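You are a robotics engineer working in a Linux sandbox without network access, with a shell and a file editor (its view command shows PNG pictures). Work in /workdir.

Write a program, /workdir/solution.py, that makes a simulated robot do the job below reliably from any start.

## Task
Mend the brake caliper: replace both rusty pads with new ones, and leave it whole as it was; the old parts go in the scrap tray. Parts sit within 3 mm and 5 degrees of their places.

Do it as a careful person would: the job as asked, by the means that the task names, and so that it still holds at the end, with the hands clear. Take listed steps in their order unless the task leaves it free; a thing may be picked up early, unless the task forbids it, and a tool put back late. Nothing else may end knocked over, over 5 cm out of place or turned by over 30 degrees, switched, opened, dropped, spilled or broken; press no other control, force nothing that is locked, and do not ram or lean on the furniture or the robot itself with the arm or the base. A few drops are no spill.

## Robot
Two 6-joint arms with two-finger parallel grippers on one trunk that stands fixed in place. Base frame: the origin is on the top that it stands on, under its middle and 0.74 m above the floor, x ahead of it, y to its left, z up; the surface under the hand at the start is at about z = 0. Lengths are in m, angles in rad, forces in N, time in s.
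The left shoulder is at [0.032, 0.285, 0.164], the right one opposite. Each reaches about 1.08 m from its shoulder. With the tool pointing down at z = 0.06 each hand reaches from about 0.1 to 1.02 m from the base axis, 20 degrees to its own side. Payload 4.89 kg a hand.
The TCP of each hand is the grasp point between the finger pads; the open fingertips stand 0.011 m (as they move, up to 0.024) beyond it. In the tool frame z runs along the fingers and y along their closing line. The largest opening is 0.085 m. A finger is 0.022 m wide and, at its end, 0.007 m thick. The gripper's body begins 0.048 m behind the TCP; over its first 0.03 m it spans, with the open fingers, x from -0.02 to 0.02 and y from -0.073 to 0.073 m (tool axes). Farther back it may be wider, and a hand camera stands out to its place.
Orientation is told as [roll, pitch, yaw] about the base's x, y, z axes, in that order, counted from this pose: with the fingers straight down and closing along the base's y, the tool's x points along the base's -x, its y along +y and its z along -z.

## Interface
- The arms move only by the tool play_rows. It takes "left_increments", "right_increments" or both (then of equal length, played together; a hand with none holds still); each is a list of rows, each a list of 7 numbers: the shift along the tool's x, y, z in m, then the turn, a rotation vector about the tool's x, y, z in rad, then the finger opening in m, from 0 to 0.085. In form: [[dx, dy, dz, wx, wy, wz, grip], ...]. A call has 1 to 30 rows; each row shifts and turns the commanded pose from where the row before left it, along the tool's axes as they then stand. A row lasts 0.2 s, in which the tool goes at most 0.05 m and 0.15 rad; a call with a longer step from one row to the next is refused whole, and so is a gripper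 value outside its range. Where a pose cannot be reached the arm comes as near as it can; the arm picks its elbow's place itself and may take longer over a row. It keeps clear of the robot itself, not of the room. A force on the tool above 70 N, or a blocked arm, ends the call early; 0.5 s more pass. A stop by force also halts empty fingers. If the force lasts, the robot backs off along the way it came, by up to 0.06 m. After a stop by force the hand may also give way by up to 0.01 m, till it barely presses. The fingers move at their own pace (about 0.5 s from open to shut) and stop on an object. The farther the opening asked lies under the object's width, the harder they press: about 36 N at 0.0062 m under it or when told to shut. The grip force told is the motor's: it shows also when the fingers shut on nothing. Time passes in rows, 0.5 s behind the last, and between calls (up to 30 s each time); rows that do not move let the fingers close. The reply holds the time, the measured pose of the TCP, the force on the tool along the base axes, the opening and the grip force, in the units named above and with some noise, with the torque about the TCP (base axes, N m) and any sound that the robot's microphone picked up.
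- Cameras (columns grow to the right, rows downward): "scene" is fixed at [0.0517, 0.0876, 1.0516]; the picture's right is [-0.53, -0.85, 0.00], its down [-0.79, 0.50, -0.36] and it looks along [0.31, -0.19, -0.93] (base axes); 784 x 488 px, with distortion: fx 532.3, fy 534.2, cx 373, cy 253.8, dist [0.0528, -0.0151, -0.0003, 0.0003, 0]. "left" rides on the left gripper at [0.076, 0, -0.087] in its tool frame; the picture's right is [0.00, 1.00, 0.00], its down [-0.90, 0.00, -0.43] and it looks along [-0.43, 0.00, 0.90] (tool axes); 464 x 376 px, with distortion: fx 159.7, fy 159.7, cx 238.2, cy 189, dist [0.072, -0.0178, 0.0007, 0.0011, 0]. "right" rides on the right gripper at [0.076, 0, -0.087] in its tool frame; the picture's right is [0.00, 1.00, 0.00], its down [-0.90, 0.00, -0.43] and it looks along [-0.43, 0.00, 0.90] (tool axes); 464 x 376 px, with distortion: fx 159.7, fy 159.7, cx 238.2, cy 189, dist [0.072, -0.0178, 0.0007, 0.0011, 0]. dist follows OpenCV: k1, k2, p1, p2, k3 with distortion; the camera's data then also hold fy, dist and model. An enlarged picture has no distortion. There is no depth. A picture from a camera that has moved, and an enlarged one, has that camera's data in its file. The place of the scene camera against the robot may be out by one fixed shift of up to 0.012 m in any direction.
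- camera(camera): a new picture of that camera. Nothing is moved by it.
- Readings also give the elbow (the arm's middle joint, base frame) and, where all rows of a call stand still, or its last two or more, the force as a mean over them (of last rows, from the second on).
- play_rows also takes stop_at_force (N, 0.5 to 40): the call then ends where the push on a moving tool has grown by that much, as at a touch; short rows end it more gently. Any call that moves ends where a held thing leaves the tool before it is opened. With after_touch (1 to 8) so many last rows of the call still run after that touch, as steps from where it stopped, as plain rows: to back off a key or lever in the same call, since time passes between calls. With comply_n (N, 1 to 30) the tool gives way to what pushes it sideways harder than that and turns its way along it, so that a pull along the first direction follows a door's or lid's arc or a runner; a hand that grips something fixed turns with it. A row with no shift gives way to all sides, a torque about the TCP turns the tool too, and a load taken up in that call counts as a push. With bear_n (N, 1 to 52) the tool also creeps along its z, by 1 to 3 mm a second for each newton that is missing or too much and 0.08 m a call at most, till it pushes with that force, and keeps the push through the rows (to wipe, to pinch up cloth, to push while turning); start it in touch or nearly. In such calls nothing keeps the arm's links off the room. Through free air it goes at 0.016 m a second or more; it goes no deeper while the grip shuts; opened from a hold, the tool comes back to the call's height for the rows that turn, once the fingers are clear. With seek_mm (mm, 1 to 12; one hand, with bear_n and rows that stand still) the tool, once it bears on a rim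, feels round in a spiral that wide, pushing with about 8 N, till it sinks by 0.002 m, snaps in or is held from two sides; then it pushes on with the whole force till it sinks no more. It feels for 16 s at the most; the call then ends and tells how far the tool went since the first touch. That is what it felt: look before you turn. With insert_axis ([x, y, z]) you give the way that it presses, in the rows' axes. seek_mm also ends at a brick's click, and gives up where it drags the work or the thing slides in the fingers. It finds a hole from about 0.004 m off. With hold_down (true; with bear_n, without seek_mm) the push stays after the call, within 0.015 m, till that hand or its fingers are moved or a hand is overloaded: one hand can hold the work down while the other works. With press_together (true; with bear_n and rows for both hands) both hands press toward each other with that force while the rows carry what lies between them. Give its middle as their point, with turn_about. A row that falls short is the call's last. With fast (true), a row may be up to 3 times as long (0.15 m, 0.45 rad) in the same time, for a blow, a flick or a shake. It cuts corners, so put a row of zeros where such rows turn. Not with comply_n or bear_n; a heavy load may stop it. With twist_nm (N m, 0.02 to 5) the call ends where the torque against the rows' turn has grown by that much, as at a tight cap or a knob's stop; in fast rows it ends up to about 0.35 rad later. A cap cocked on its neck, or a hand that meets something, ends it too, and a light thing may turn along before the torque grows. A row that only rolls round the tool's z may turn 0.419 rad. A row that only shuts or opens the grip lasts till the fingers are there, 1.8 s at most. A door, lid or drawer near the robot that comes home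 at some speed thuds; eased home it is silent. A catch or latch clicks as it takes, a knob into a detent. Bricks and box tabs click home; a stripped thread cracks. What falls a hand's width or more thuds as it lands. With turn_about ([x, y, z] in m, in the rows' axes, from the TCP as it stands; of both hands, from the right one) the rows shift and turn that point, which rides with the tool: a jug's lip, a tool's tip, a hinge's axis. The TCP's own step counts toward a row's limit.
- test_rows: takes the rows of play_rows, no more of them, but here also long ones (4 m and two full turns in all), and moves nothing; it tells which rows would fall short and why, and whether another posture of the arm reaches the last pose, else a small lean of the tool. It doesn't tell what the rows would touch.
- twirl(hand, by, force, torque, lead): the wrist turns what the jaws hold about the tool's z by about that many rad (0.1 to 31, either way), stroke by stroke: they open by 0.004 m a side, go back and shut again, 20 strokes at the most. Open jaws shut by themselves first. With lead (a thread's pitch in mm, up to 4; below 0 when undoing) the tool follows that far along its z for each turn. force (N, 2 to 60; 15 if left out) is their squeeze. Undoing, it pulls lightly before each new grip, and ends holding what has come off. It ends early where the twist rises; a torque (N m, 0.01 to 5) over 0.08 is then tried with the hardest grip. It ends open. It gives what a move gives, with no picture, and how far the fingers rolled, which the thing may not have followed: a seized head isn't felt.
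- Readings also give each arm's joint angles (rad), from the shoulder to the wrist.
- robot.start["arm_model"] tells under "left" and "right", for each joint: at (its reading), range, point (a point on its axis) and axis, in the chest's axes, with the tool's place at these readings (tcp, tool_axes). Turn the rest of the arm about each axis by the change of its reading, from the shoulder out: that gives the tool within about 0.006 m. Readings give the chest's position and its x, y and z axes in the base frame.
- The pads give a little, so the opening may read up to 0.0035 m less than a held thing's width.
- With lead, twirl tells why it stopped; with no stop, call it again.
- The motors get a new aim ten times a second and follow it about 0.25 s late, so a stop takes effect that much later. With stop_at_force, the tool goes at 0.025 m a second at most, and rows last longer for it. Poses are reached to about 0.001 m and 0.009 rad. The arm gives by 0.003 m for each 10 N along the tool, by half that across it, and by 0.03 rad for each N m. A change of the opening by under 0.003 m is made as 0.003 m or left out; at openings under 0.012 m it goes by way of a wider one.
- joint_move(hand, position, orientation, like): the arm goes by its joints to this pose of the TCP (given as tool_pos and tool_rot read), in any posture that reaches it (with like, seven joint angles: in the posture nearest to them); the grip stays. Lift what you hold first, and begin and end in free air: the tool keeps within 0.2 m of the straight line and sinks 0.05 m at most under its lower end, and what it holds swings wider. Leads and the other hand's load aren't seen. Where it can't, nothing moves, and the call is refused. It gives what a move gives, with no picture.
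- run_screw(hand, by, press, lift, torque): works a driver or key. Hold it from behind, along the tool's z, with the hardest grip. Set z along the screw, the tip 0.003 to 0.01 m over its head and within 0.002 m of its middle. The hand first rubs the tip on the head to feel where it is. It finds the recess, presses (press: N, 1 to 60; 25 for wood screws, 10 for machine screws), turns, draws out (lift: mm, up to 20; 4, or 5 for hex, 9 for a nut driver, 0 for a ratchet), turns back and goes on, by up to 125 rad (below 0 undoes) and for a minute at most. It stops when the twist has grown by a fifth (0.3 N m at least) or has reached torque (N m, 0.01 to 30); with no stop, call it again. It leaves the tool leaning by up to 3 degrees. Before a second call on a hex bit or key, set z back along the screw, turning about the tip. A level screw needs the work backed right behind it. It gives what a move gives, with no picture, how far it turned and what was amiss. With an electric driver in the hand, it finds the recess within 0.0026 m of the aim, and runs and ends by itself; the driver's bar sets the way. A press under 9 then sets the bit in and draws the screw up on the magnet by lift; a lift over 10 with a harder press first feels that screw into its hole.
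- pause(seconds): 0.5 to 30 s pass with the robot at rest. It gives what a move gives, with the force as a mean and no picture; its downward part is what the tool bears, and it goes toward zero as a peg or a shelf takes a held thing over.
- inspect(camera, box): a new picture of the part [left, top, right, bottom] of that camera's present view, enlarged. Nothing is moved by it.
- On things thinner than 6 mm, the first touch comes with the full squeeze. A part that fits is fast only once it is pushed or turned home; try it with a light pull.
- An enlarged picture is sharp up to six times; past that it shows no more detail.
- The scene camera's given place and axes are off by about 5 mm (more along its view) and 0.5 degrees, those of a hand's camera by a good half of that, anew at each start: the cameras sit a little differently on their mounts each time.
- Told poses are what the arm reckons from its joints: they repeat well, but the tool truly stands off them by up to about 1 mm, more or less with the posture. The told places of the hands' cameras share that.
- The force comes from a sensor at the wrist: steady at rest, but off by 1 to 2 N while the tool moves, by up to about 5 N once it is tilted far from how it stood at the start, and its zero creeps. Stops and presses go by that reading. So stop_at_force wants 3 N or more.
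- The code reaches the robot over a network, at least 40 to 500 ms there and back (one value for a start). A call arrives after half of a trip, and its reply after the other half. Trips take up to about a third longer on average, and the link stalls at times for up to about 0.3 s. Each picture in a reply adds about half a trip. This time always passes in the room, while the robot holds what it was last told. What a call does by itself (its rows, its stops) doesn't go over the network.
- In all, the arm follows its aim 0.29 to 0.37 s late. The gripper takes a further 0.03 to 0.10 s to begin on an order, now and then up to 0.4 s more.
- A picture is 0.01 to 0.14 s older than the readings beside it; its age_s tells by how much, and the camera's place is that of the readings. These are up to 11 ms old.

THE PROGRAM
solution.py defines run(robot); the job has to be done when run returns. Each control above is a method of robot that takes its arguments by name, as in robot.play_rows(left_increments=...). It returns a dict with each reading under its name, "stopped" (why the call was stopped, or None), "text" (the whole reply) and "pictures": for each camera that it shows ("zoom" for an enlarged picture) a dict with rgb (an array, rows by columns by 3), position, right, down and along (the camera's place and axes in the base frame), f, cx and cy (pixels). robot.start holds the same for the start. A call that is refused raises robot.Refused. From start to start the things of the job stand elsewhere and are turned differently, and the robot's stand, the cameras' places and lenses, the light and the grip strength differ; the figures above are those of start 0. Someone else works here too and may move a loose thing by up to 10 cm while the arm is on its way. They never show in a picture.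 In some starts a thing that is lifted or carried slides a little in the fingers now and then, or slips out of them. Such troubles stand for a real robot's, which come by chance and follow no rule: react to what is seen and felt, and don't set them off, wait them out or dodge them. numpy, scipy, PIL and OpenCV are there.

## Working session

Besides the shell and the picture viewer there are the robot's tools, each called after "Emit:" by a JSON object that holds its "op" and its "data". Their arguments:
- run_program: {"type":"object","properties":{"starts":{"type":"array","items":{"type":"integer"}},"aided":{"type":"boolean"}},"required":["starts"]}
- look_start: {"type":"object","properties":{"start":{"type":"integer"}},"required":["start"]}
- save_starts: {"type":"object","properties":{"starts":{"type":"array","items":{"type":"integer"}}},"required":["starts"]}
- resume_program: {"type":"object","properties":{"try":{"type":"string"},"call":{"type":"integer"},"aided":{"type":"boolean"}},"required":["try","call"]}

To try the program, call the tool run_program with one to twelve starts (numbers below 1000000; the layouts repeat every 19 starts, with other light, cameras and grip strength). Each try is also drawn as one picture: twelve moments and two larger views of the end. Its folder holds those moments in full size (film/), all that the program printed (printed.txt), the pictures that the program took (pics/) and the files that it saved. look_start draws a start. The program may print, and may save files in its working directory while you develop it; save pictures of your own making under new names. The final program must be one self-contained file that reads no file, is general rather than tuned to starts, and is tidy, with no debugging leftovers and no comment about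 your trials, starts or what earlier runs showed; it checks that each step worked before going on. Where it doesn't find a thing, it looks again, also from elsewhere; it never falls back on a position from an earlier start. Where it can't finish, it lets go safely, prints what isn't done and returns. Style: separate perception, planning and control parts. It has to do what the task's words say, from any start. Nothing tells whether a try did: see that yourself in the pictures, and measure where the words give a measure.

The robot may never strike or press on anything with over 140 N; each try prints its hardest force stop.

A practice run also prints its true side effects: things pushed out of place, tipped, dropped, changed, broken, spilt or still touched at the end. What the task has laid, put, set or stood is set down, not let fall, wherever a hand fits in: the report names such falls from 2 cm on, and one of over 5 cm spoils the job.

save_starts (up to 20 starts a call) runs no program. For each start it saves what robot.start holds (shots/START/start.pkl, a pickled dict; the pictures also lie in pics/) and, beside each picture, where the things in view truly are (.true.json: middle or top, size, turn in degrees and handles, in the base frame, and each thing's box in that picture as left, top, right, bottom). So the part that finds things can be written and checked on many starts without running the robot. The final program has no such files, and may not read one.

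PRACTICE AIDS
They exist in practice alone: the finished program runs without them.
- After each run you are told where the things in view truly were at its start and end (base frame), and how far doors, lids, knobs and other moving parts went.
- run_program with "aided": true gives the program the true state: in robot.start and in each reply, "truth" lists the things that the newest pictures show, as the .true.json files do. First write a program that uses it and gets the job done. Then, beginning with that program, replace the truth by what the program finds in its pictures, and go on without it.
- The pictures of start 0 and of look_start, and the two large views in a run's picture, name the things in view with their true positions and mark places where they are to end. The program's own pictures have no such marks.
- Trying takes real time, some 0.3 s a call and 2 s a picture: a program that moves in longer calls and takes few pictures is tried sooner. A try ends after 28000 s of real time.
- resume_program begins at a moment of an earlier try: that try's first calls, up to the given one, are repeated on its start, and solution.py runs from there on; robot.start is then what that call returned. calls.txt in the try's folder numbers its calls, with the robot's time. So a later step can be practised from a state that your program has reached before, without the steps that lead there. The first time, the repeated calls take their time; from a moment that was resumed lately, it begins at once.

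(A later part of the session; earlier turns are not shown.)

```bash
cd /workdir && cat src/45_crew.py src/55_handler.py src/34_ways.py src/30_planning.py
```

```text
class Crew:
    """Both arms.  One works while the other rests, watches, holds the caliper or offers a part."""

    def __init__(self, robot, bench):
        readings = dict(robot.start)
        self.left, self.right = Arm(robot, 'left', readings), Arm(robot, 'right', readings)
        self.arms = (self.left, self.right)
        self.bench = bench

    def other(self, arm):
        return self.right if arm is self.left else self.left

    def load(self, arm):
        return next(iter(self.bench.held_by(arm)), None)

    def skin(self, arm):
        """Points on the hand and on its load, which may have slid, in the tool's frame."""
        patches, load = [hand(max(arm.width, arm.opening)).shape.skin], self.load(arm)
        if load is not None:
            patches += [apply(load.place, load.shape.skin) + slip * Z for slip in (0, 0.012)]
        return np.vstack(patches)

    def make_way(self, arm, goal):
        """Send the other arm to rest, unless it has a part to play and isn't in the way."""
        other = self.other(arm)
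        trespass = other.sign * (goal[1, 3] - self.bench.caliper.pose[1, 3]) > 0.11
        if other.role == 'work' or (trespass and other.role != 'offer'):
            self.rest(other)

    def travel(self, arm, goal, opening=None, role='work'):
        """Bring the arm, with what it holds, clear of everything to the goal."""
        if role in ('work', 'hold'):
            self.make_way(arm, goal)
        if arm.role == 'hold':
            arm.slide(shifted(arm.aim, 0.03 * Z))
            arm.slide(arm.aim @ pose(-0.07 * Z), 0.01)
            arm.aim = arm.pose
        arm.role = 'work'
        if opening is not None and self.load(arm) is None:
            arm.opening = opening
        distance, degrees = apart(arm.aim, goal)
        if distance > 3 * MM or degrees > 1:
            self.cross(arm, goal, from_above=distance > 0.1)
        arm.role = role

    def cross(self, arm, goal, from_above):
        """Go up, across and down.  Low over the bench, the hand feels its way."""
        skin = self.skin(arm)
        low = max(ABOVE_ALL - apply(goal, skin)[:, 2].min(), 0)
        corners = route(skin, arm.aim, shifted(goal, low * from_above * Z),
                        self.bench.obstacles(arm), self.other(arm).hand, arm.sign)
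        if corners is None:
            arm.slide(pose(arm.aim[:3, 3] + 0.04 * Z, upright(arm.aim, arm.sign)), touch=7)
            raise Setback(f'there is no clear way for the {arm.side} arm')
        descent = min(low, (corners[1] - goal)[2, 3])
        arm.fly([*corners, shifted(goal, descent * Z)])
        if descent > MM and not arm.slide(goal, 5 * MM, touch=7):
            arm.slide(shifted(goal, descent * Z))
            self.bench.doubt(self.bench.supports)
            raise Setback(f'the {arm.side} hand met something on its way down')

    def rest(self, arm):
        """Take the arm up and out of the way, to its own side."""
        if arm.role != 'rest':
            goal = pose((0.6, INBOARD * arm.sign, 0.38), upright(arm.aim, arm.sign))
            self.travel(arm, goal, role='rest')

    def scout(self, spot):
        """The arm on the spot's side, once the other has been sent to rest."""
        arm = self.left if spot[1] > 0.02 else self.right
        self.rest(self.other(arm))
        return arm

    def post_watch(self, arm):
        """Have the arm's camera look at the top of the caliper from the side."""
        caliper = self.bench.caliper.pose
        goal = viewpoint(apply(caliper, 0.15 * Z), 0.27,
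                         heading(caliper[:3, 0]) - 115 * arm.sign, 60)
        if arm.role != 'watch' or apart(arm.pose, goal)[0] > 0.015:
            self.travel(arm, goal, 0.0, 'watch')

    def hold_caliper(self, pin_seat):
        """Have the left hand press the caliper onto the bench, nearly in line with a pin."""
        arm, caliper = self.left, self.bench.caliper.pose
        tips = apply(caliper, (0.044, 0.06 if pin_seat[1, 3] > 0 else -0.008, 0.12))
        rotation = caliper[:3, :3] @ turn(Z, -90) @ turn(Y, -45) @ DOWN
        goal = pose(tips, rotation) @ pose(-fingertip(0) * Z)
        if arm.role == 'hold' and arm.force[2] > 30 and apart(arm.pose, goal)[0] < 0.02:
            return
        self.travel(arm, shifted(goal, 0.04 * Z), 0.0, 'hold')
        if not arm.slide(shifted(goal, 4 * MM * Z), touch=5):
            raise Setback('the left hand met something above the caliper')
        if arm.slide(shifted(goal, -8 * MM * Z), MM, touch=4):
            raise Setback('the left hand did not meet the caliper')
        arm.hold_down(45)
        if arm.force[2] < 30:
            raise Setback('the left hand has no hold on the caliper')


class Handler:
    """Takes parts up, passes them from hand to hand, and leaves them again."""

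    def __init__(self, bench, crew, lookout):
        self.bench, self.crew, self.lookout = bench, crew, lookout
        self.failures = collections.Counter()

    def fetch(self, part, goals, arms):
        """Get the part into one of the arms' hands, the first if it can, so that it can go to
        one of the goals.  Returns the arm and that goal."""
        for _ in range(4):
            plan = next(self.direct_plans(part, goals, arms), None)
            if plan is not None:
                arm, grasp, goal = plan
                self.take(arm, part, grasp)
                return arm, goal
            plan = next(self.relay_plans(part, goals, arms[0]), None)
            if plan is None:
                break
            self.hand_over(part, *plan)
        if not self.bench.in_hand(part):
            self.bench.lose(part)
        raise Setback(f'no hand can take the {part.shape.name} to its place')

    def holds(self, arm, part):
        """The grasps with which the arm has the part or could take it, best first."""
        if part.support is arm:
            return [Grasp(inverse(part.place), arm.width, min(arm.width + 0.012, WIDEST), 0)]
        if self.bench.in_hand(part):
            return []
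        self.crew.make_way(arm, part.pose)
        grasps = [grasp._replace(cost=grasp.cost + 2 * self.failures[part, grasp.pose.tobytes()])
                  for grasp in grasps_of(part.shape)]
        return takings(part, grasps, self.bench.obstacles(part), arm.sign)

    def direct_plans(self, part, goals, arms):
        for arm in arms:
            pairs = leavings(self.holds(arm, part), goals, self.bench.obstacles(part), arm.sign)
            for grasp, goal in itertools.islice(pairs, 20):
                if arm.reaches([part.pose @ grasp.pose, goal.pose @ grasp.pose]):
                    yield arm, grasp, goal

    def relay_plans(self, part, goals, last_arm):
        pairs = leavings(grasps_of(part.shape), goals, self.bench.obstacles(part),
                         last_arm.sign)
        lasts = [grasp for grasp, _ in itertools.islice(pairs, 4)]
        for giver, taker in itertools.permutations((self.crew.other(last_arm), last_arm)):
            pairs = relays(part.shape, self.holds(giver, part)[:12], lasts)
            for first, second in itertools.islice(pairs, 8):
                grasps = (first, second) if giver is self.crew.left else (second, first)
                place = meeting_place(part.shape, *grasps)
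                if (giver.reaches([part.pose @ first.pose, place @ first.pose])
                        and taker.reaches([shifted(place, 0.1 * taker.sign * Y) @ second.pose])):
                    yield giver, first, place @ first.pose, second

    def hand_over(self, part, giver, first, offer, second):
        """Take the part with one hand, offer it in the air, and take it over with the other."""
        taker = self.crew.other(giver)
        self.crew.rest(taker)
        self.take(giver, part, first)
        self.crew.travel(giver, offer, role='offer')
        try:
            self.grip(taker, part, second)
            giver.set_opening(first.opening)
            giver.slide(giver.aim @ pose(-HOVER * Z))
        finally:
            giver.role = 'work'
        self.crew.rest(giver)

    def take(self, arm, part, grasp):
        if part.support is not arm:
            self.grip(arm, part, grasp)
            self.lift(arm, part, grasp)

    def grip(self, arm, part, grasp):
        """Come to the part, look at it once more, and shut the fingers on it."""
        hover = pose(-HOVER * Z)
        arm.opening = grasp.opening
        self.lookout.check(part, arm, part.pose @ grasp.pose @ hover)
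        goal = part.pose @ grasp.pose
        arm.slide(goal @ hover)
        if arm.slide(goal @ pose(-5 * MM * Z), touch=5):
            arm.settle(goal @ pose(-5 * MM * Z))
            arm.slide(goal, MM, touch=4)
        if apart(arm.pose, goal)[0] < 3 * MM:
            arm.set_opening(0.0)
            if arm.gripping and abs(arm.width - grasp.width) < 3.5 * MM:
                part.place, part.support = inverse(grasp.pose), arm
                return
            arm.set_opening(grasp.opening)
        arm.slide(goal @ hover)
        self.failures[part, grasp.pose.tobytes()] += 1
        raise Setback(f'the fingers did not get hold of the {part.shape.name}')

    def lift(self, arm, part, grasp):
        """Raise the part straight up till it is clear of what it stood in."""
        skin, others = apply(part.pose, part.shape.skin), self.bench.known(arm)
        rise = next((rise for rise in np.arange(0.02, ABOVE_ALL, 0.01)
                     if gap(skin + rise * Z, others) > 0.012), ABOVE_ALL)
        start = arm.aim
        if not arm.slide(shifted(start, rise * Z), touch=12):
            arm.slide(start, touch=20)
            self.let_go(arm, part)
            self.failures[part, grasp.pose.tobytes()] += 1
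            self.bench.doubt([part, *self.bench.pins])
            raise Setback(f'the {part.shape.name} is caught')

    def set_down(self, arm, part, goal):
        """Carry the part to the goal, lower it till it bears, and leave it there."""
        tool = goal.pose @ inverse(part.place)
        self.crew.travel(arm, shifted(tool, 0.035 * Z))
        arm.slide(shifted(tool, -7 * MM * Z), 1.5 * MM, touch=4)
        self.let_go(arm, part, goal.rest)

    def take_stock(self, arm, part):
        """A part that the fingers no longer feel is missing."""
        arm.set_opening(0.0)
        if not arm.gripping:
            self.bench.lose(part)

    def leave(self, arm, part, rest=None):
        """Let go of the part, and see where it has stayed."""
        self.let_go(arm, part, rest)
        self.lookout.check(part, arm, arm.aim)

    def let_go(self, arm, part, rest=None):
        """Open the fingers and draw them away.  The part stays, or comes to rest as told."""
        self.bench.record(part, part.pose if rest is None else rest)
        arm.gripping = False
        arm.ease()
        arm.set_opening(release(arm.aim, arm.width))
        arm.slide(arm.aim @ pose(-HOVER * Z), 5 * MM)


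def between(a, b, share, sign):
    """The tool pose that share of the way from a to b, going the way round that the wrist can."""
    blend = (1 - share) * lean_and_twist(a, sign) + share * lean_and_twist(b, sign)
    return pose((1 - share) * a[:3, 3] + share * b[:3, 3],
                turn(blend[:3], 1) @ turn(Z, blend[3] - EASY_YAW * sign) @ DOWN)


def viewpoint(target, distance, yaw, tilt=0):
    """The tool pose whose camera sees the target from that far, in line with the fingers."""
    rotation = turn(Z, yaw) @ turn(Y, -tilt) @ DOWN
    return pose(target - rotation @ (CAMERA[:3, 3] + distance * Z), rotation)


def inboard(tool):
    """The nearest pose that doesn't swing the arm's shoulder out over the bench."""
    return shifted(tool, (np.clip(tool[1, 3], -INBOARD, INBOARD) - tool[1, 3]) * Y)


def sidestep(skin, tool, obstacles, sign):
    """A free pose beside the tool's for a second view, if possible toward the arm's own side."""
    side = unit(tool[:3, 1] * (1, 1, 0))
    side *= np.sign(side @ ((0.3, 0.25 * sign, 0) - tool[:3, 3])) or 1
    options = [shifted(tool, 0.07 * way + rise * Z)
               for way in (side, -side, X) for rise in np.arange(0, ABOVE_ALL, 0.02)]
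    options.sort(key=lambda option: cramp(option, sign))
    return next((option for option in options if gap(apply(option, skin), obstacles) > 0.012), tool)


def stations(hint):
    """Spots of the bench to look down on, one after the other, for a thing that is missing."""
    first = np.r_[np.clip(hint[:2], (0.2, -0.45), (0.5, 0.45)), 0]
    grid = [np.array([x, y, 0]) for x in (0.22, 0.42) for y in np.arange(-0.44, 0.45, 0.22)]
    return [first] + sorted(grid, key=lambda spot: np.linalg.norm(spot - first))


def route(skin, start, goal, obstacles, other_hand, sign):
    """The two corners of the lowest way on which the skin (points in the tool's frame) keeps
    well clear, or else of a high one on which it just does; None if there is neither."""
    def sweep(a, b):
        distance, degrees = apart(a, b)
        return (apply(between(a, b, share, sign), skin)
                for share in np.linspace(0, 1, int(distance / 0.02 + degrees / 12) + 2))

    if gap(apply(goal, skin), obstacles) < -MM:
        return None
    heights = np.arange(min(start[2, 3], goal[2, 3]), 0.6, 0.02)
    for height, margin in [*itertools.product(heights, [0.015]), (0.4, 0.001)]:
        rise, fall = (shifted(end, max(height - end[2, 3], 0) * Z) for end in (start, goal))
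        if all(gap(points, [*obstacles, other_hand]) > margin for points in sweep(rise, fall)):
            ends = np.vstack([*sweep(start, rise), *sweep(fall, goal)])
            return (rise, fall) if other_hand.distance(ends).min() > 0.005 else None
    return None


# ==========================================================================================
# Planning: what is known, what to do next, where to grip, where to put, and which way to go
# ==========================================================================================

DOWN = np.diag([-1.0, 1.0, -1.0])   # the tool's axes at roll, pitch and yaw zero
WIDEST = 0.085
HOVER = 0.045                       # a hand stops this far short of a grasp for its last look
EASY_YAW = 55                       # turned so far inward, a wrist is amid its range
INBOARD = 0.29                      # farther to the side, a shoulder sweeps over the bench
ABOVE_ALL = 0.15                    # nothing on the bench is higher, wherever it has been moved
MEETING = np.array([0.3, 0, 0.26])  # where one hand takes a part over from the other

# How far from its seat a part may be seen and still be taken to sit in it.
SEAT_PLAY = {PIN: np.array([1.6, 2.5, 2.5]) * MM, PLATE: np.array([2.5, 2.2, 1.4]) * MM,
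             NEW_PAD: np.array([2.8, 2.8, 2.2]) * MM, RUSTY_PAD: np.array([5, 5, 5]) * MM}


class Bench:
    """What is known about the things.  The place of a missing one is only where to look first."""

    def __init__(self):
        self.caliper = Thing(CALIPER, pose((0.32, 0, 0)))
        self.stand = Thing(STAND, pose((0.32, -0.25, 0)))
        self.tray = Thing(TRAY, pose((0.32, 0.25, 0)))
        self.plate = Thing(PLATE, PLATE_SEATS[0], self.caliper)
        self.pins = [Thing(PIN, seat, self.caliper) for seat in PIN_SEATS]
        self.rusty_pads = [Thing(RUSTY_PAD, seat, self.caliper) for seat in PAD_SEATS]
        self.new_pads = [Thing(NEW_PAD, slot, self.stand) for slot in STAND_SLOTS]
        self.supports = [self.caliper, self.stand, self.tray]
        self.parts = [self.plate, *self.pins, *self.rusty_pads, *self.new_pads]
        self.missing = list(self.supports)

    def known(self, *left_out):
        """The things with a known place, but for those named and what they hold."""
        gone = [*left_out, *self.missing]
        return [thing for thing in self.supports + self.parts
                if thing not in gone and thing.support not in gone]

    def held_by(self, support):
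        return [part for part in self.parts if part.support is support and part not in self.missing]

    def in_hand(self, thing):
        return thing.support is not None and thing.support not in self.supports

    def far_end(self):
        return max(thing.centre[0] for thing in self.supports + self.parts if not self.in_hand(thing))

    def obstacles(self, *left_out):
        backdrop = Thing(BACKDROP, pose(self.far_end() * X))
        return [*self.known(*left_out), Thing(TRUNK, pose()), backdrop]

    def record(self, thing, place):
        """Note that the thing rests at that place, and on what."""
        thing.place, thing.support = place, None
        if thing in self.missing:
            self.missing.remove(thing)
        for support in self.supports:
            if thing in self.parts and support not in self.missing and rests_on(thing, support):
                thing.place, thing.support = inverse(support.pose) @ place, support
                return

    def lose(self, thing):
        thing.place, thing.support = thing.pose, None
        if thing not in self.missing:
            self.missing.append(thing)

    def doubt(self, things):
        """Something is where nothing should be, so these things are to be looked for anew."""
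        for thing in things:
            self.lose(thing)

    def seat_of(self, part):
        """The seat of the caliper in which the part sits properly, or None."""
        for seat in SEATS[part.shape] if part.support is self.caliper else ():
            middle = pose(part.shape.middle)
            off = inverse(seat @ middle) @ part.place @ middle
            if np.all(np.abs(off[:3, 3]) < SEAT_PLAY[part.shape]) and apart(off, pose())[1] < 4:
                return seat
        return None

    def boss_of(self, pin):
        """The seat whose front boss holds the pin, or None."""
        for seat in PIN_SEATS:
            hole = inverse(pin.pose) @ self.caliper.pose @ seat
            mouth = apply(hole, 8 * MM * X)
            if (np.linalg.norm(mouth[1:]) < 3 * MM and 0 < mouth[0] < 92 * MM
                    and angle(hole[:3, 0], X) < 15):
                return seat
        return None

    def free_seats(self, part):
        """The seats for the part that no other part is in."""
        taken = [self.boss_of(other) if other.shape is PIN else self.seat_of(other)
                 for other in self.parts if other is not part]
        return [seat for seat in SEATS[part.shape] if not any(seat is used for used in taken)]

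    def drawn(self, pin):
        """How far the pin stands out from its seat; inf if it is in none."""
        seat = self.boss_of(pin)
        return np.inf if seat is None else stand_out(pin, self.caliper.pose @ seat)

    def is_done(self, part):
        """Whether the part is known to be where it has to end."""
        if part in self.rusty_pads:
            return part.support is self.tray and part.foot < 0.02 and inset(part, self.tray) > 0
        return self.seat_of(part) is not None

    def undone(self):
        return [part for part in self.parts if not self.is_done(part)]


def rests_on(thing, support):
    overhang = 0.03 if thing.foot > 0.06 else 0.0
    centre = apply(inverse(support.pose), thing.centre)
    return np.all(np.abs(centre[:2]) < support.shape.points[:, :2].max(0) + overhang)


def inset(thing, support):
    """How far, seen from above, the thing keeps within the support's outline."""
    points = apply(inverse(support.pose) @ thing.pose, thing.shape.points)
    return np.min(support.shape.points[:, :2].max(0) - np.abs(points[:, :2]))


def stand_out(pin, seat):
    return -(inverse(seat) @ pin.pose)[0, 3]


def levelled(pin, seat):
    """The pin's pose once it is in line with the seat."""
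    return seat @ pose(-stand_out(pin, seat) * X)


def next_step(bench):
    """What to do next, and to which thing; None when the job is done."""
    for thing in bench.supports + bench.parts:
        if thing in bench.missing:
            return 'find', thing
    undone = bench.undone()
    undone.sort(key=lambda part: part.shape is not NEW_PAD or part.support is not bench.caliper)
    undone.sort(key=lambda part: not bench.in_hand(part))
    pads = [part for part in undone if part.shape in (RUSTY_PAD, NEW_PAD)]
    must_open = any(pad.shape is NEW_PAD or pad.support is bench.caliper for pad in pads)
    if must_open or bench.plate in undone:
        for pin in bench.pins:
            if bench.drawn(pin) < PIN_CLEAR:
                return 'draw', pin
    if must_open and bench.plate.support is not None:
        return 'lay aside', bench.plate
    if pads:
        return ('seat' if pads[0].shape is NEW_PAD else 'scrap'), pads[0]
    if bench.plate in undone:
        return 'seat', bench.plate
    if undone:
        return ('insert' if bench.boss_of(undone[0]) is None else 'push home'), undone[0]
    return None
```

```bash
cd /workdir && cat src/32_grasps.py src/50_lookout.py
```

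```text
# The tool's pose in the part's frame, the width held, the opening to come with, and a penalty.
Grasp = collections.namedtuple('Grasp', 'pose width opening cost')
# A pose to bring a part to, the pose in which it comes to rest there, a penalty, and how far
# the tool may lean.
Goal = collections.namedtuple('Goal', 'pose rest cost most_lean')


def pinch(site, closing, width, along, depth, cost=0.0):
    """The grasp whose fingers point along as given and end depth beyond the site (all in mm)."""
    tips = (np.asarray(site) + depth * along) * MM
    return Grasp(pose(tips - along * fingertip(width * MM),
                      np.c_[np.cross(closing, along), closing, along]),
                 width * MM, min((width + 14) * MM, WIDEST), cost)


PIN_GRASP = pinch((-4.5, 0, 0), -Y, 12, -Z, 4.5)
PIN_PRESS = pinch((-18.5, 0, 0), -Y, 0, -Z, 6)._replace(opening=0.0)   # shut, behind the head
PIN_FORK = pinch((18.5, 0, 0), -Y, 7.5, -Z, 7)   # astride the shaft, before the head


def sites(shape):
    """Where a part can be pinched: a spot, the closing line, the width, depths and a penalty."""
    if shape is PIN:
        return [((22, 0, 0), Y, 6, (4, 2), 0), ((50, 0, 0), Y, 6, (4, 2), 2)]
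    if shape is PLATE:
        return [((0, 0, 14.5), Y, 20, (10, 5, 0), 0), ((0, 0, 14.5), X, 20, (10, 5), 3)] + [
            ((0, y, 1), closing, width, (12, 3, -7), 3)
            for y in (-42, 42) for closing, width in ((X, 39), (Z, 2))]
    thickness = np.ptp(shape.points[:, 0]) / MM
    return [((0, 0, 78), X, 5, (12, 2), 0), ((thickness / 2 - 2.5, 0, 27), X, thickness, (-12,), 3),
            ((0, 0, 30), Y, 76, (12, 5, 1.5), 3), ((0, 0, 70), Y, 70, (12, 5, 1.5), 6),
            ((0, 26, 39), Z, 78, (12, 5, 1.5), 6), ((0, -26, 39), Z, 78, (12, 5, 1.5), 6)]


def bites(grasp, shape):
    """Whether both fingers bear well on the part, and the hand meets it nowhere else."""
    face = lattice(np.arange(-10.5, 11), np.arange(-30.5, 0)).reshape(-1, 2) * MM
    face[:, 1] += fingertip(grasp.width)
    faces = [np.insert(face, 1, side * (grasp.width / 2 - 0.8 * MM), axis=1) for side in (-1, 1)]
    areas = [np.sum(Thing(shape, inverse(grasp.pose)).distance(face) < 0) for face in faces]
    return min(areas) > 15 and hand(grasp.width, grasp.pose).distance(shape.skin).min() > -0.6 * MM


@functools.lru_cache(maxsize=None)
def grasps_of(shape):
    """The sound pinches from all round each site, best first."""
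    grasps = []
    for site, closing, width, depths, cost in sites(shape):
        rounds = range(0, 360, 30 if cost else 15)
        for degrees, depth, flip in itertools.product(rounds, depths, (1, -1)):
            along = turn(closing, degrees) @ np.roll(closing, 1)
            grasp = pinch(site, flip * closing, width, along, depth,
                          cost + (depths[0] - depth) / 4 + (degrees % 90 > 0))
            if bites(grasp, shape):
                grasps.append(grasp)
    return sorted(grasps, key=lambda grasp: grasp.cost)


def lean_and_twist(tool, sign):
    """The tool's lean from straight down (a rotation vector), and how far it is twisted from the
    middle of the wrist's range.  sign is 1 for the left arm and -1 for the right."""
    axis, degrees = unit(np.cross(-Z, tool[:3, 2])), angle(-Z, tool[:3, 2])
    righting = turn(Z, EASY_YAW * sign) @ turn(axis, -degrees)
    return np.r_[axis * degrees, heading(righting @ -tool[:3, 0])]


def eased_yaw(tool, sign):
    """The yaw nearest to the tool's that the wrist can take anywhere over the bench."""
    return np.clip(lean_and_twist(tool, sign)[3], -90, 90) - EASY_YAW * sign


def upright(tool, sign):
    """The axes of a tool that points straight down, with such a yaw."""
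    return turn(Z, eased_yaw(tool, sign)) @ DOWN


def shoulder_room(tool, sign):
    """How far the wrist is from the upright axis of its arm."""
    return np.linalg.norm(apply(tool, -0.22 * Z)[:2] - (0.06, 0.42 * sign))


def cramp(tool, sign):
    """How much room the wrist lacks by its own shoulder, and the hand by the trunk."""
    by_trunk = Thing(TRUNK, pose()).distance(apply(tool, hand(0.03).shape.points)).min()
    return max(0.225 - shoulder_room(tool, sign), 0) + max(0.02 - by_trunk, 0)


def strain(tool, sign):
    """A penalty for a tool that is cramped, twisted, or leans, most of all toward its shoulder."""
    *lean, twist = lean_and_twist(tool, sign)
    lean = np.linalg.norm(lean)
    return (lean * (0.033 + max(0.3 - shoulder_room(tool, sign), 0)) + (lean / 45) ** 4
            + (twist / 90) ** 2 + 300 * cramp(tool, sign))


def hand_fits(grasp, place, obstacles):
    """Whether the hand has room to come to the grasp, and to shut, with the part at that place."""
    stages = ((grasp.opening, 0), (grasp.width, 0), (grasp.opening, HOVER / 2),
              (grasp.opening, HOVER))
    return all(gap(apply(place @ grasp.pose @ pose(-back * Z), hand(opening).shape.skin),
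                   obstacles) > -0.7 * MM for opening, back in stages)


def takings(part, grasps, obstacles, sign):
    """The grasps with which a hand can take the part where it is, best first."""
    grasps = [grasp._replace(cost=grasp.cost + strain(part.pose @ grasp.pose, sign))
              for grasp in grasps]
    return [grasp for grasp in sorted(grasps, key=lambda grasp: grasp.cost)
            if grasp.cost < 18 and hand_fits(grasp, part.pose, obstacles)]


def release(tool, width):
    """The opening to let go with.  A part that leans on the lower finger is let down on it."""
    return WIDEST if abs(tool[2, 1]) > 0.55 else min(width + 0.012, WIDEST)


def leavings(grasps, goals, obstacles, sign):
    """The pairs of a grasp and a goal at which a hand can leave the part, best first."""
    pairs = [(grasp.cost + goal.cost + strain(goal.pose @ grasp.pose, sign), grasp, goal)
             for grasp in grasps for goal in goals
             if -goal.pose[2, :3] @ grasp.pose[:3, 2] > np.cos(np.radians(goal.most_lean))]
    for _, grasp, goal in sorted(pairs, key=lambda pair: pair[0]):
        parting = grasp._replace(opening=release(goal.pose @ grasp.pose, grasp.width))
        if hand_fits(parting, goal.pose, obstacles):
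            yield grasp, goal


def agree(a, b):
    """Whether two hands can hold a part with these grasps at once."""
    return 55 < angle(a.pose[:3, 2], b.pose[:3, 2]) < 125 and hand(a.opening, a.pose).distance(
        apply(b.pose, hand(b.opening).shape.skin)).min() > 4 * MM


def relays(shape, firsts, lasts):
    """Pairs of one of the first grasps and a grasp for the other hand to take the part over
    with: one of the last grasps, or else one from which a further handing over leads to those."""
    for first, last in itertools.product(firsts, lasts):
        if agree(first, last):
            yield first, last
    middles = [grasp for grasp in grasps_of(shape) if any(agree(grasp, last) for last in lasts)]
    for first, middle in itertools.product(firsts, middles):
        if agree(first, middle):
            yield first, middle


def meeting_place(shape, left, right):
    """The part's pose at which both grasps hold it with each hand leaning in from its side."""
    a, b = left.pose[:3, 2], right.pose[:3, 2]
    up, across = -unit(a + b), unit(b - a)
    return pose(MEETING, np.array([np.cross(across, up), across, up])) @ pose(-shape.middle)


def way_in(shape):
    """The places, in the frame of a part's seat, that lead up to the seat.  A pad passes the bosses
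    on their inner side before it goes down its slot.  The plate goes between the pads one edge
    after the other, since they may lean toward each other."""
    ways = {PLATE: [(0, 50, 0), (2.5, 44, -18), (2.5, 31, -18), (-2.5, 29, -18), (-2.5, 20, -18),
                    (0, 14, 0)],
            NEW_PAD: [(3, 105, 0), (3, 68, 0), (-0.3, 65, 0), (-0.3, 42, 0), (0.5, 12, 0)],
            PIN: [(-99, 25, 0), (-97, 0, 0), (-85, 0, 0)]}
    return [pose((x * MM, 0, z * MM), turn(Y, tilt)) for x, z, tilt in ways[shape]]


def seat_goals(bench, part):
    """The free seats; a pin is only brought up to its seat, and the plate is best not turned."""
    short = way_in(PIN)[-1] if part.shape is PIN else pose()
    return [Goal(bench.caliper.pose @ seat @ short, bench.caliper.pose @ seat,
                 2 * index * (part.shape is PLATE), 35 if part.shape is NEW_PAD else 20)
            for index, seat in enumerate(bench.free_seats(part))]


def layings(shape, spot, cost):
    """The ways to lay a part down with its middle at a spot.  A pad comes to lie flat; held by
    its faces, it is stood on its foot and tipped half the way."""
    turns = [(np.eye(3), np.eye(3))]
    if shape in (RUSTY_PAD, NEW_PAD):
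        turns = [(turn(Y, side * lean), turn(Y, side * 90)) for lean in (42, 90) for side in (1, -1)]
    for yaw, (held, lying) in itertools.product(range(0, 360, 90), turns):
        foot = spot @ pose(rotation=turn(Z, yaw)) @ pose(-lying @ shape.middle)
        yield Goal(*(grounded(shape, foot @ pose(rotation=each), spot[2, 3])
                     for each in (held, lying)), cost, 70)


def tray_goals(bench, pad):
    """Ways to lay a pad in the tray, clear of its walls and beside rather than on the other."""
    goals, others = [], [other for other in bench.held_by(bench.tray) if other is not pad]
    for x, y in itertools.product((-0.031, 0, 0.031), (-0.044, 0.044)):
        spot = bench.tray.pose @ pose((x, y, TRAY_FLOOR))
        room = min([0.1] + [np.linalg.norm(spot[:3, 3] - other.centre) for other in others])
        goals += layings(pad.shape, spot, (0.1 - room) * 100)
    return [goal for goal in goals if inset(pad.at(goal.rest), bench.tray) > 0.011]


def bench_goals(bench, part):
    """Ways to lay a part on a free piece of the bench near the caliper."""
    caliper, obstacles = bench.caliper.pose, bench.obstacles(part)
    spots = lattice(np.arange(0.12, caliper[0, 3] + 0.04, 0.02), np.arange(-INBOARD, 0.2, 0.02))
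    spots = np.c_[spots.reshape(-1, 2), np.zeros(spots[..., 0].size)]
    room = np.min([thing.distance(spots + height * Z) for thing in obstacles
                   for height in (0.005, 0.119)], axis=0)
    costs = 10 * np.linalg.norm(spots - caliper[:3, 3], axis=1) + 80 * np.maximum(0.09 - room, 0)
    goals = [goal for index in costs.argsort()[:6]
             for goal in layings(part.shape, pose(spots[index], caliper[:3, :3]), costs[index])]
    return [goal for goal in goals if all(
        thing.distance(apply(goal.rest, part.shape.skin)).min() > 0.008 for thing in obstacles)]


# ==========================================================================================
# The job: looking for the things, and the steps of the repair
# ==========================================================================================

OVERVIEW_HEIGHT = 0.45


def ball(centre, radius):
    return centre + radius * np.vstack([np.eye(3), -np.eye(3)])


def pin_place(head, axis):
    """The place of a pin with its head there, pointing along the axis, and with its y level."""
    side = unit(np.cross(Z, axis))
    return pose(head, np.c_[unit(axis), side, np.cross(unit(axis), side)])


def strayings(part, bench):
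    """Where the part may have got unnoticed: the part at some such places, how far it may be from
    them, and the frame in which that is counted."""
    if part.shape is not PIN:
        places = [shifted(part.pose, slip * MM * Z) for slip in range(-24, 25, 3)]
    else:
        places = [part.pose @ pose(slip * MM * X, turn(Y, droop))
                  for slip in range(-20, 21, 4) for droop in range(-6, 13, 3)]
    spread, hinge = FREE, None
    if bench.in_hand(part):
        spread, hinge = PINCHED, part.support.pose
    elif part.shape is PIN and bench.boss_of(part) is not None:
        spread, hinge = HINGED, bench.caliper.pose @ bench.boss_of(part) @ BOSS
        places = [hinge @ pose(rotation=turn(Y, -droop)) @ pose(-out * MM * X) @ inverse(BOSS)
                  for out in range(0, 85, 4) for droop in range(0, 1 + out // 5, 3)]
    return [part.at(place) for place in places], spread, hinge


def landings(part, bench):
    """The part at places where it may have come down without tumbling."""
    places = [shifted(part.pose, -fall * Z) for fall in np.arange(0, part.foot + 0.005, 0.005)]
    outward = -X if part.shape is PIN else Z
    places += [bench.caliper.pose @ seat @ pose(out * MM * outward)
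               for seat in SEATS[part.shape] for out in range(0, 90, 5)]
    return [part.at(place) for place in places + [bench.stand.pose @ slot for slot in STAND_SLOTS]]


def attitudes(shape):
    """Rotations that cover the ways in which a part may lie."""
    if shape is PIN:
        return [turn(Z, yaw) @ turn(Y, tip) for yaw in range(0, 360, 5)
                for tip in (-60, -30, -10, 2, 15, 35, 60)]
    tips = (0, 115, 180) if shape is PLATE else (-90, 0, 90)
    at_rest = [turn(Z, yaw) @ turn(Y, tip) for yaw in range(0, 360, 10) for tip in tips]
    return at_rest + list(Rotation.random(400, random_state=0).as_matrix())


class Lookout:
    """Keeps what is known about the bench up to date, with the cameras on the hands."""

    def __init__(self, bench, crew):
        self.bench, self.crew = bench, crew

    def view(self, arm, points):
        screens = [each.hand for each in self.crew.arms] + [Thing(TRUNK, pose())]
        strays = [part.shape.paint for part in self.bench.parts if part in self.bench.missing]
        return View(arm.photograph(points), arm.lens, screens, strays)

    def view_from(self, arm, tool, points):
        self.crew.travel(arm, tool)
        return self.view(arm, points)

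    def whole(self, thing):
        return together(thing, self.bench.held_by(thing))

    def calibrate(self, arm):
        """Learn how the arm's camera sits on its mount, from views all round the caliper."""
        caliper, sign = self.bench.caliper, arm.sign
        self.inspect(caliper, arm)
        top = apply(caliper.pose, 0.1 * Z)
        tools = [shifted(viewpoint(top, 0.22, 0), aside * sign * Y) for aside in (-0.04, 0.11)]
        tools += [viewpoint(top, 0.3, -70 * sign, 30), viewpoint(top, 0.2, -160 * sign)]
        views = [self.view_from(arm, tool, ball(top, 0.08)) for tool in tools]
        others = self.bench.known(caliper)
        found = fit_with_mount(self.whole(caliper), views, others)
        if min(edge_share(found, [view], others) for view in views) < 0.45:
            arm.lens.mount = np.zeros(6)
            raise Setback('the views of the caliper do not agree')
        self.bench.record(caliper, found.pose)

    # ----- things whose place is roughly known -----

    def inspect(self, thing, arm):
        """Go and check the thing from above."""
        yaw = eased_yaw(arm.aim, arm.sign)
        self.check(thing, arm, inboard(viewpoint(thing.centre, 0.2 + thing.shape.radius, yaw)))

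    def check(self, thing, arm, tool, landmark=None):
        """Look from the tool pose, and correct the places of the thing and of what it rests on,
        or of a landmark.  A part is seen a second time: by the other hand if that is at the
        caliper, else from a step aside."""
        bench, helper = self.bench, self.crew.other(arm)
        if not bench.in_hand(thing):
            landmark = thing if thing in bench.supports else thing.support
        helped = landmark is bench.caliper and (
            helper.role == 'watch' or (helper.role == 'hold' and thing.support is arm))
        tools = [tool]
        if not helped and thing is not landmark:
            aside = sidestep(self.crew.skin(arm), tool, [*bench.obstacles(arm), helper.hand], arm.sign)
            tools = [tool, aside] if tool is arm.aim else [aside, tool]
        points = np.vstack([apply(guess.pose, guess.shape.points)
                            for guess in strayings(thing, bench)[0]])
        if landmark is not None:
            body = landmark.shape.points
            points = np.vstack([points, apply(landmark.pose, body[body[:, 2] > 0.02])])
        views = [self.view_from(arm, each, points) for each in tools]
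        if landmark is not None:
            self.follow_support(landmark, views)
        if thing is landmark:
            return
        if helped:
            views.append(self.view(helper, points))
            align(views[-1], self.whole(landmark), bench.known(landmark))
        self.follow_part(thing, views)

    def follow_support(self, support, views):
        whole = self.whole(support)
        evidence = Evidence(whole.shape, views, self.bench.known(support), support.centre, 0)
        self.note(support, evidence.best([whole, evidence.centred(whole, LEVEL)], LEVEL))

    def follow_part(self, part, views):
        """Find the part near its place.  A slight change in its tilt is put down to the pictures."""
        bench = self.bench
        guesses, spread, hinge = strayings(part, bench)
        centres = np.array([guess.centre for guess in guesses])
        evidence = Evidence(part.shape, views, bench.known(part), centres.mean(0),
                            np.ptp(centres, axis=0).max() / 2)
        found = evidence.best(guesses, spread, hinge)
        if found and part.shape is not PIN and angle(found.pose[2, :3], part.pose[2, :3]) < 2.5:
            untilted = part.at(shifted(part.pose, found.centre - part.centre))
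            found = evidence.best([untilted], np.minimum(spread, UNTILTED), hinge) or found
        if bench.in_hand(part):
            found = found or self.pinpoint(part, views, part.centre)
        self.note(part, found)

    def note(self, thing, found):
        """Move the thing to where it was found; if it wasn't, it is missing."""
        bench = self.bench
        if found is None:
            if not bench.in_hand(thing):
                bench.lose(thing)
            raise Setback(f'the {thing.shape.name} is not where it was expected')
        place = found.pose
        if thing.shape is PIN:
            place = pin_place(place[:3, 3], place[:3, 0])
            if bench.drawn(found) < PIN_THREADED:
                place = bench.caliper.pose @ bench.boss_of(found) @ pose(-bench.drawn(found) * X)
        if bench.in_hand(thing):
            thing.place = inverse(thing.support.pose) @ place
        else:
            bench.record(thing, place)

    # ----- things that are missing -----

    def find(self, thing):
        """Search the bench for a thing, beginning where it was last known to be."""
        recognise = self.recognise_part if thing in self.bench.parts else self.recognise_support
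        for station in stations(thing.centre):
            with tolerating_setbacks():
                arm = self.crew.scout(station)
                tool = inboard(viewpoint(station, OVERVIEW_HEIGHT, 0))
                found = recognise(thing, arm, self.view_from(arm, tool, ball(station, 0.17)))
                if found is not None:
                    self.note(thing, found)
                    return
        raise Setback(f'the {thing.shape.name} is nowhere to be seen')

    def recognise_support(self, support, arm, overview):
        whole, others = self.whole(support), self.bench.known(support)
        if support.shape is TRAY:
            rims = rectangles(overview, (0.165, 0.205), 0.028, others, 3)
            guesses = [whole.at(grounded(TRAY, rim, 0)) for rim in rims]
            return Evidence(TRAY, [overview], others, None, 0).best(guesses, LEVEL)
        for spot in unexplained_spots(support.shape, overview, others)[:4]:
            spot = overview.on_level(overview.project(spot), 1.5 * support.shape.middle[2])
            view = self.view(arm, ball(spot, support.shape.radius + 0.02))
            evidence = Evidence(whole.shape, [view], others, spot, 0.02)
            guesses = [evidence.centred(whole.at(pose(spot * (1, 1, 0), turn(Z, yaw))), LEVEL)
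                       for yaw in range(-90, 90, 5)]
            found = evidence.best(guesses, LEVEL)
            if found is not None:
                return found
        return None

    def recognise_part(self, part, _, overview):
        spots = [spot for spot in unexplained_spots(part.shape, overview, self.bench.known(part))
                 if 0.03 < spot[0] < self.bench.far_end() + 0.15]
        for spot in sorted(spots, key=lambda spot: np.linalg.norm((spot - part.centre)[:2]))[:3]:
            arm = self.crew.scout(spot)
            above = viewpoint(np.maximum(spot, (0.2, -1, 0)), OVERVIEW_HEIGHT - 0.06 - spot[2], 0)
            views = [self.view_from(arm, inboard(shifted(above, offset)),
                                    ball(spot, part.shape.radius + 0.03))
                     for offset in (0.15 * Y, 0.1 * X, -0.15 * Y)]
            found = self.pinpoint(part, views, spot)
            if found is not None:
                return found
        return None

    def pinpoint(self, part, views, spot):
        """The part as the views show it near the spot, lying in any way; or None."""
        shape = part.shape
        evidence = Evidence(shape, views, self.bench.known(part), spot, 0.04)
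        guesses = [part.at(pose(spot - rotation @ shape.middle, rotation))
                   for rotation in attitudes(shape)]
        return evidence.best(evidence.sifted(guesses) + landings(part, self.bench), FREE)
```

```bash
cd /workdir; cat dev/debug.py | head -150; cat lg.sh steps.sh
```

```text
# ---------------- dev-only instrumentation ----------------
import pickle as _pickle, time as _time, io as _io, os as _os, traceback as _tb, re as _re
_NAMES = {'caliper': 'four-piston caliper', 'pin': 'retaining pin', 'new pad': 'new blue pad'}
_SHAPES = {s.name: s for s in (CALIPER, STAND, TRAY, PIN, PLATE, NEW_PAD, RUSTY_PAD, TRUNK)}
_D = dict(n=0, truth=[], calls=0, clock=0, job=None, robot=None, offline=False)
_print = print
def _fmt(x):
    return '[' + ' '.join(f'{v:.1f}'.replace('-0.0', '0').replace('.0', '') for v in x) + ']' if isinstance(x, np.ndarray) else str(x)
def print(*a):
    line = ' '.join(_fmt(x) for x in a)
    if _D['offline']: _print(line)
    else: open('log.txt', 'a').write(line + '\n')
def _p(*a): print(f"  {_D['calls']}/{_D['clock']:.0f}s", *a)
class _Pk(_pickle.Pickler):
    def persistent_id(s, o):
        if isinstance(o, Shape) and _SHAPES.get(o.name) is o: return o.name
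        if isinstance(o, _Robot): return 'robot'
        if isinstance(o, type) and globals().get(o.__name__) is o and o.__name__ not in ('Rotation',): return 'class ' + o.__name__
class _Un(_pickle.Unpickler):
    def persistent_load(s, k): return _D['robot'] if k == 'robot' else globals()[k[6:]] if k.startswith('class ') else _SHAPES[k]
def _save(name, o):
    with open(name, 'wb') as f: _Pk(f).dump(o)
def _load(name): return _Un(open(name, 'rb')).load()
View.__getstate__ = lambda s: {k: v for k, v in s.__dict__.items() if k not in ('balanced', 'layers')}
def _vs(s, d):
    s.__dict__.update(d); s.layers = {}; s.balanced = cv2.GaussianBlur((s.rgb / (255 * s.lens.tint)).astype(np.float32), (0, 0), 0.7)
View.__setstate__ = _vs
Shape.__getstate__ = lambda s: {k: v for k, v in s.__dict__.items() if k != 'skin'}
class _Robot:
    def __init__(s, r): s._r = r; s.start = r.start; s.Refused = r.Refused; _D['robot'] = s
    def __getattr__(s, name):
        f = getattr(s._r, name)
        def g(**kw):
            r = f(**kw); _D['calls'] += 1; _D['clock'] = r.get('clock', _D['clock'])
            if r.get('pictures') and 'truth' in r: _D['truth'] = r['truth']
            if r.get('heard'): _p('SOUND', r['heard'])
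            side = 'left' if 'left_increments' in kw else 'right'
            if r['stopped']: _p('touch' if 'as was asked' in r['stopped'] else 'STOP ' + r['stopped'].split(': ')[-1][:40], side, np.array(r[f'{side}_tool_pos']) * 1e3, 'F', np.array(r[f'{side}_contact_force']))
            if name == 'test_rows' and 'short' in r['text']: _p('test', side, r['text'].split('(')[1][:60])
            return r
        return g
def _true(t, truth=None):
    c = [x for x in (truth or _D['truth']) if x['name'] == _NAMES.get(t.shape.name, t.shape.name)]
    m = apply(t.pose, _SHAPES[t.shape.name].middle)
    return m, min(c, key=lambda x: np.linalg.norm(x['centre'] - m)) if c else None
def _err(t):
    m, x = _true(t)
    return f"err {_fmt((m - x['centre']) * 1e3)} y{x['yaw']:.0f} t{x['tilt']}" if x else ''
def _overlay(views, t, others, tag):
    ims = []
    for v in views:
        im = v.rgb.copy()
        for u in v.project(outline(t, v, others, 6)[0]): cv2.circle(im, tuple((u * 16).astype(int)), 10, (0, 255, 0), -1, cv2.LINE_AA, 4)
        ims.append(cv2.resize(im, (400, 326), interpolation=cv2.INTER_AREA))
    im = np.hstack(ims); cv2.putText(im, tag, (3, 14), 0, 0.5, (255, 255, 0)); return im[:, :, ::-1]
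def _draw(views, t, others, tag):
    _D['n'] += 1; cv2.imwrite(f"fit_{_D['calls']:03d}_{_D['n']:03d}.jpg", _overlay(views, t, others, f"{_D['calls']} {tag}"))
def _wrap(cls, name):
    def deco(new):
        old = getattr(cls, name); setattr(cls, name, lambda *a, **k: new(old, *a, **k))
    return deco
@_wrap(Evidence, 'best')
def _(old, s, guesses, spread, *a):
    global LEAST_LIKENESS
    keep = LEAST_LIKENESS; LEAST_LIKENESS = -1; t = old(s, guesses, spread, *a); LEAST_LIKENESS = keep
    l = s.likeness(t); _D['fit'] = s, t, l
    if l < keep and not _D['offline']: _report('REJECT')
    return t if l >= keep else None
def _report(tag):
    s, t, l = _D['fit']
    rel = t.pose if t.shape.name == 'caliper' else inverse(_D['job'].bench.caliper.pose) @ t.pose
    _p(tag, t.shape.name.split()[0], f'v{len(s.views)} {l:.2f}/{edge_share(t, s.views, s.others):.2f}', rel[:3, 3] * 1e3, np.degrees(rotvec(rel[:3, :3])), _err(t))
    _draw(s.views, t, s.others, f'{t.shape.name} {l:.2f}')
@_wrap(Lookout, 'note')
def _(old, s, thing, found):
    if found is not None and not _D['offline']: _report('fit')
    old(s, thing, found)
for _n in ('follow_support', 'follow_part', 'pinpoint'):
    @_wrap(Lookout, _n)
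    def _(old, s, thing, views, *a, _n=_n):
        if not _D['offline']: _save(f"case_{_D['calls']:03d}_{_n}.pkl", (s, thing, views, a, _D['truth']))
        return old(s, thing, views, *a)
_fwm = fit_with_mount
def fit_with_mount(t, views, others):
    _save(f"case_{_D['calls']:03d}_mount.pkl", (t, views, others, _D['truth']))
    t = _fwm(t, views, others); _p('mount', views[0].lens.mount * 1e3, np.array([edge_share(t, [v], others) for v in views]), t.pose[:2, 3] * 1e3, f'{heading(t.pose[:3, 0]):.2f}'); _draw(views, t, others, 'cal'); return t
def _where(s): return apply(inverse(_D['job'].bench.caliper.pose), s.pose[:3, 3]) * 1e3, lean_and_twist(s.pose, s.sign)[[0, 1, 3]] - (0, 0, EASY_YAW * s.sign), 'F', s.force
@_wrap(Arm, 'set_opening')
def _(old, s, o):
    old(s, o); _p(s.side, f'jaws {o * 1e3:.0f}>{s.width * 1e3:.1f}', f"{s.readings[s.side + '_grip_force']:.0f}N", *_where(s))
@_wrap(Job, 'attempt')
def _(old, s, step, subject):
    _D['job'] = s
    for a in s.crew.arms: a.readings.pop('pictures', None)
    _save(f"state_{_D['calls']:03d}.pkl", (s, {k: dict(v, rgb=np.zeros(v['rgb'].shape[:2] + (0,))) for k, v in _D['robot'].start['pictures'].items()}))
    return old(s, step, subject)
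def _resume(robot, name):
    job, pics = _load(name); robot.start = dict(robot.start, pictures=pics); _D['job'] = job
    _D['calls'] = int(_re.findall(r'\d+', name)[-1])
    return job
_main = run
def run(robot):
    t0 = _time.time()
    try: _main(_Robot(robot))
    except Exception: print(_tb.format_exc()); raise
    _p(f'END cpu {_time.process_time():.0f}s wall {_time.time() - t0:.0f}s')
    lines = open('log.txt').read().splitlines()
    _print(' | '.join([l.strip()[:60] for l in lines if _re.match(r'  [a-z]', l)][:5] + lines[-2:-1]))
@_wrap(Arm, 'haul')
def _(old, s, goal):
    old(s, goal); _p('haul', (goal - s.pose)[:3, 3] * 1e3, f'w{s.width * 1e3:.1f}', *_where(s))
@_wrap(Arm, 'fly')
def _(old, s, corners):
    start = s.aim
    try: old(s, corners)
    except Setback:
        for tag, t in [('from', start)] + [('via', c) for c in corners] + [('at', s.pose)]: _p('FLY', tag, t[:3, 3] * 1e3, lean_and_twist(t, s.sign))
        _p('FLY', np.array(s.readings.get(s.side + '_joint angles', s.readings.get(s.side + '_joint_angles', [0]))), s.readings['text'][:200].replace('\n', ' ')); raise
#!/bin/sh
# lg.sh RUN_startN FROMCALL TOCALL [regex to drop]: condensed log
awk -v a=$2 -v b=$3 '{split($1,p,"/"); if (p[2]!="") c=p[1]+0; if (c>=a && c<=b) print}' /workdir/runs/$1/log.txt | grep -vE "${4:-fit (caliper|pad|scrap)}" | sed 's/ y-*[0-9]* t/ t/; s/^ *//; s/right/R/; s/left/L/; s/anti-rattle/plate/' | cut -c1-125
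#!/bin/sh
grep -E "^[a-z]|^  [a-z]|REJ|DROP|Error" /workdir/runs/$1/log.txt | sed 's/^ *//; s/anti-rattle //; s/ stopped in row.*hand)//; s/; the comm.*//; s/\(REJECT [a-z]* v. [0-9.]*\).*/\1/' | cut -c1-60 | tr '\n' ';'; echo
```

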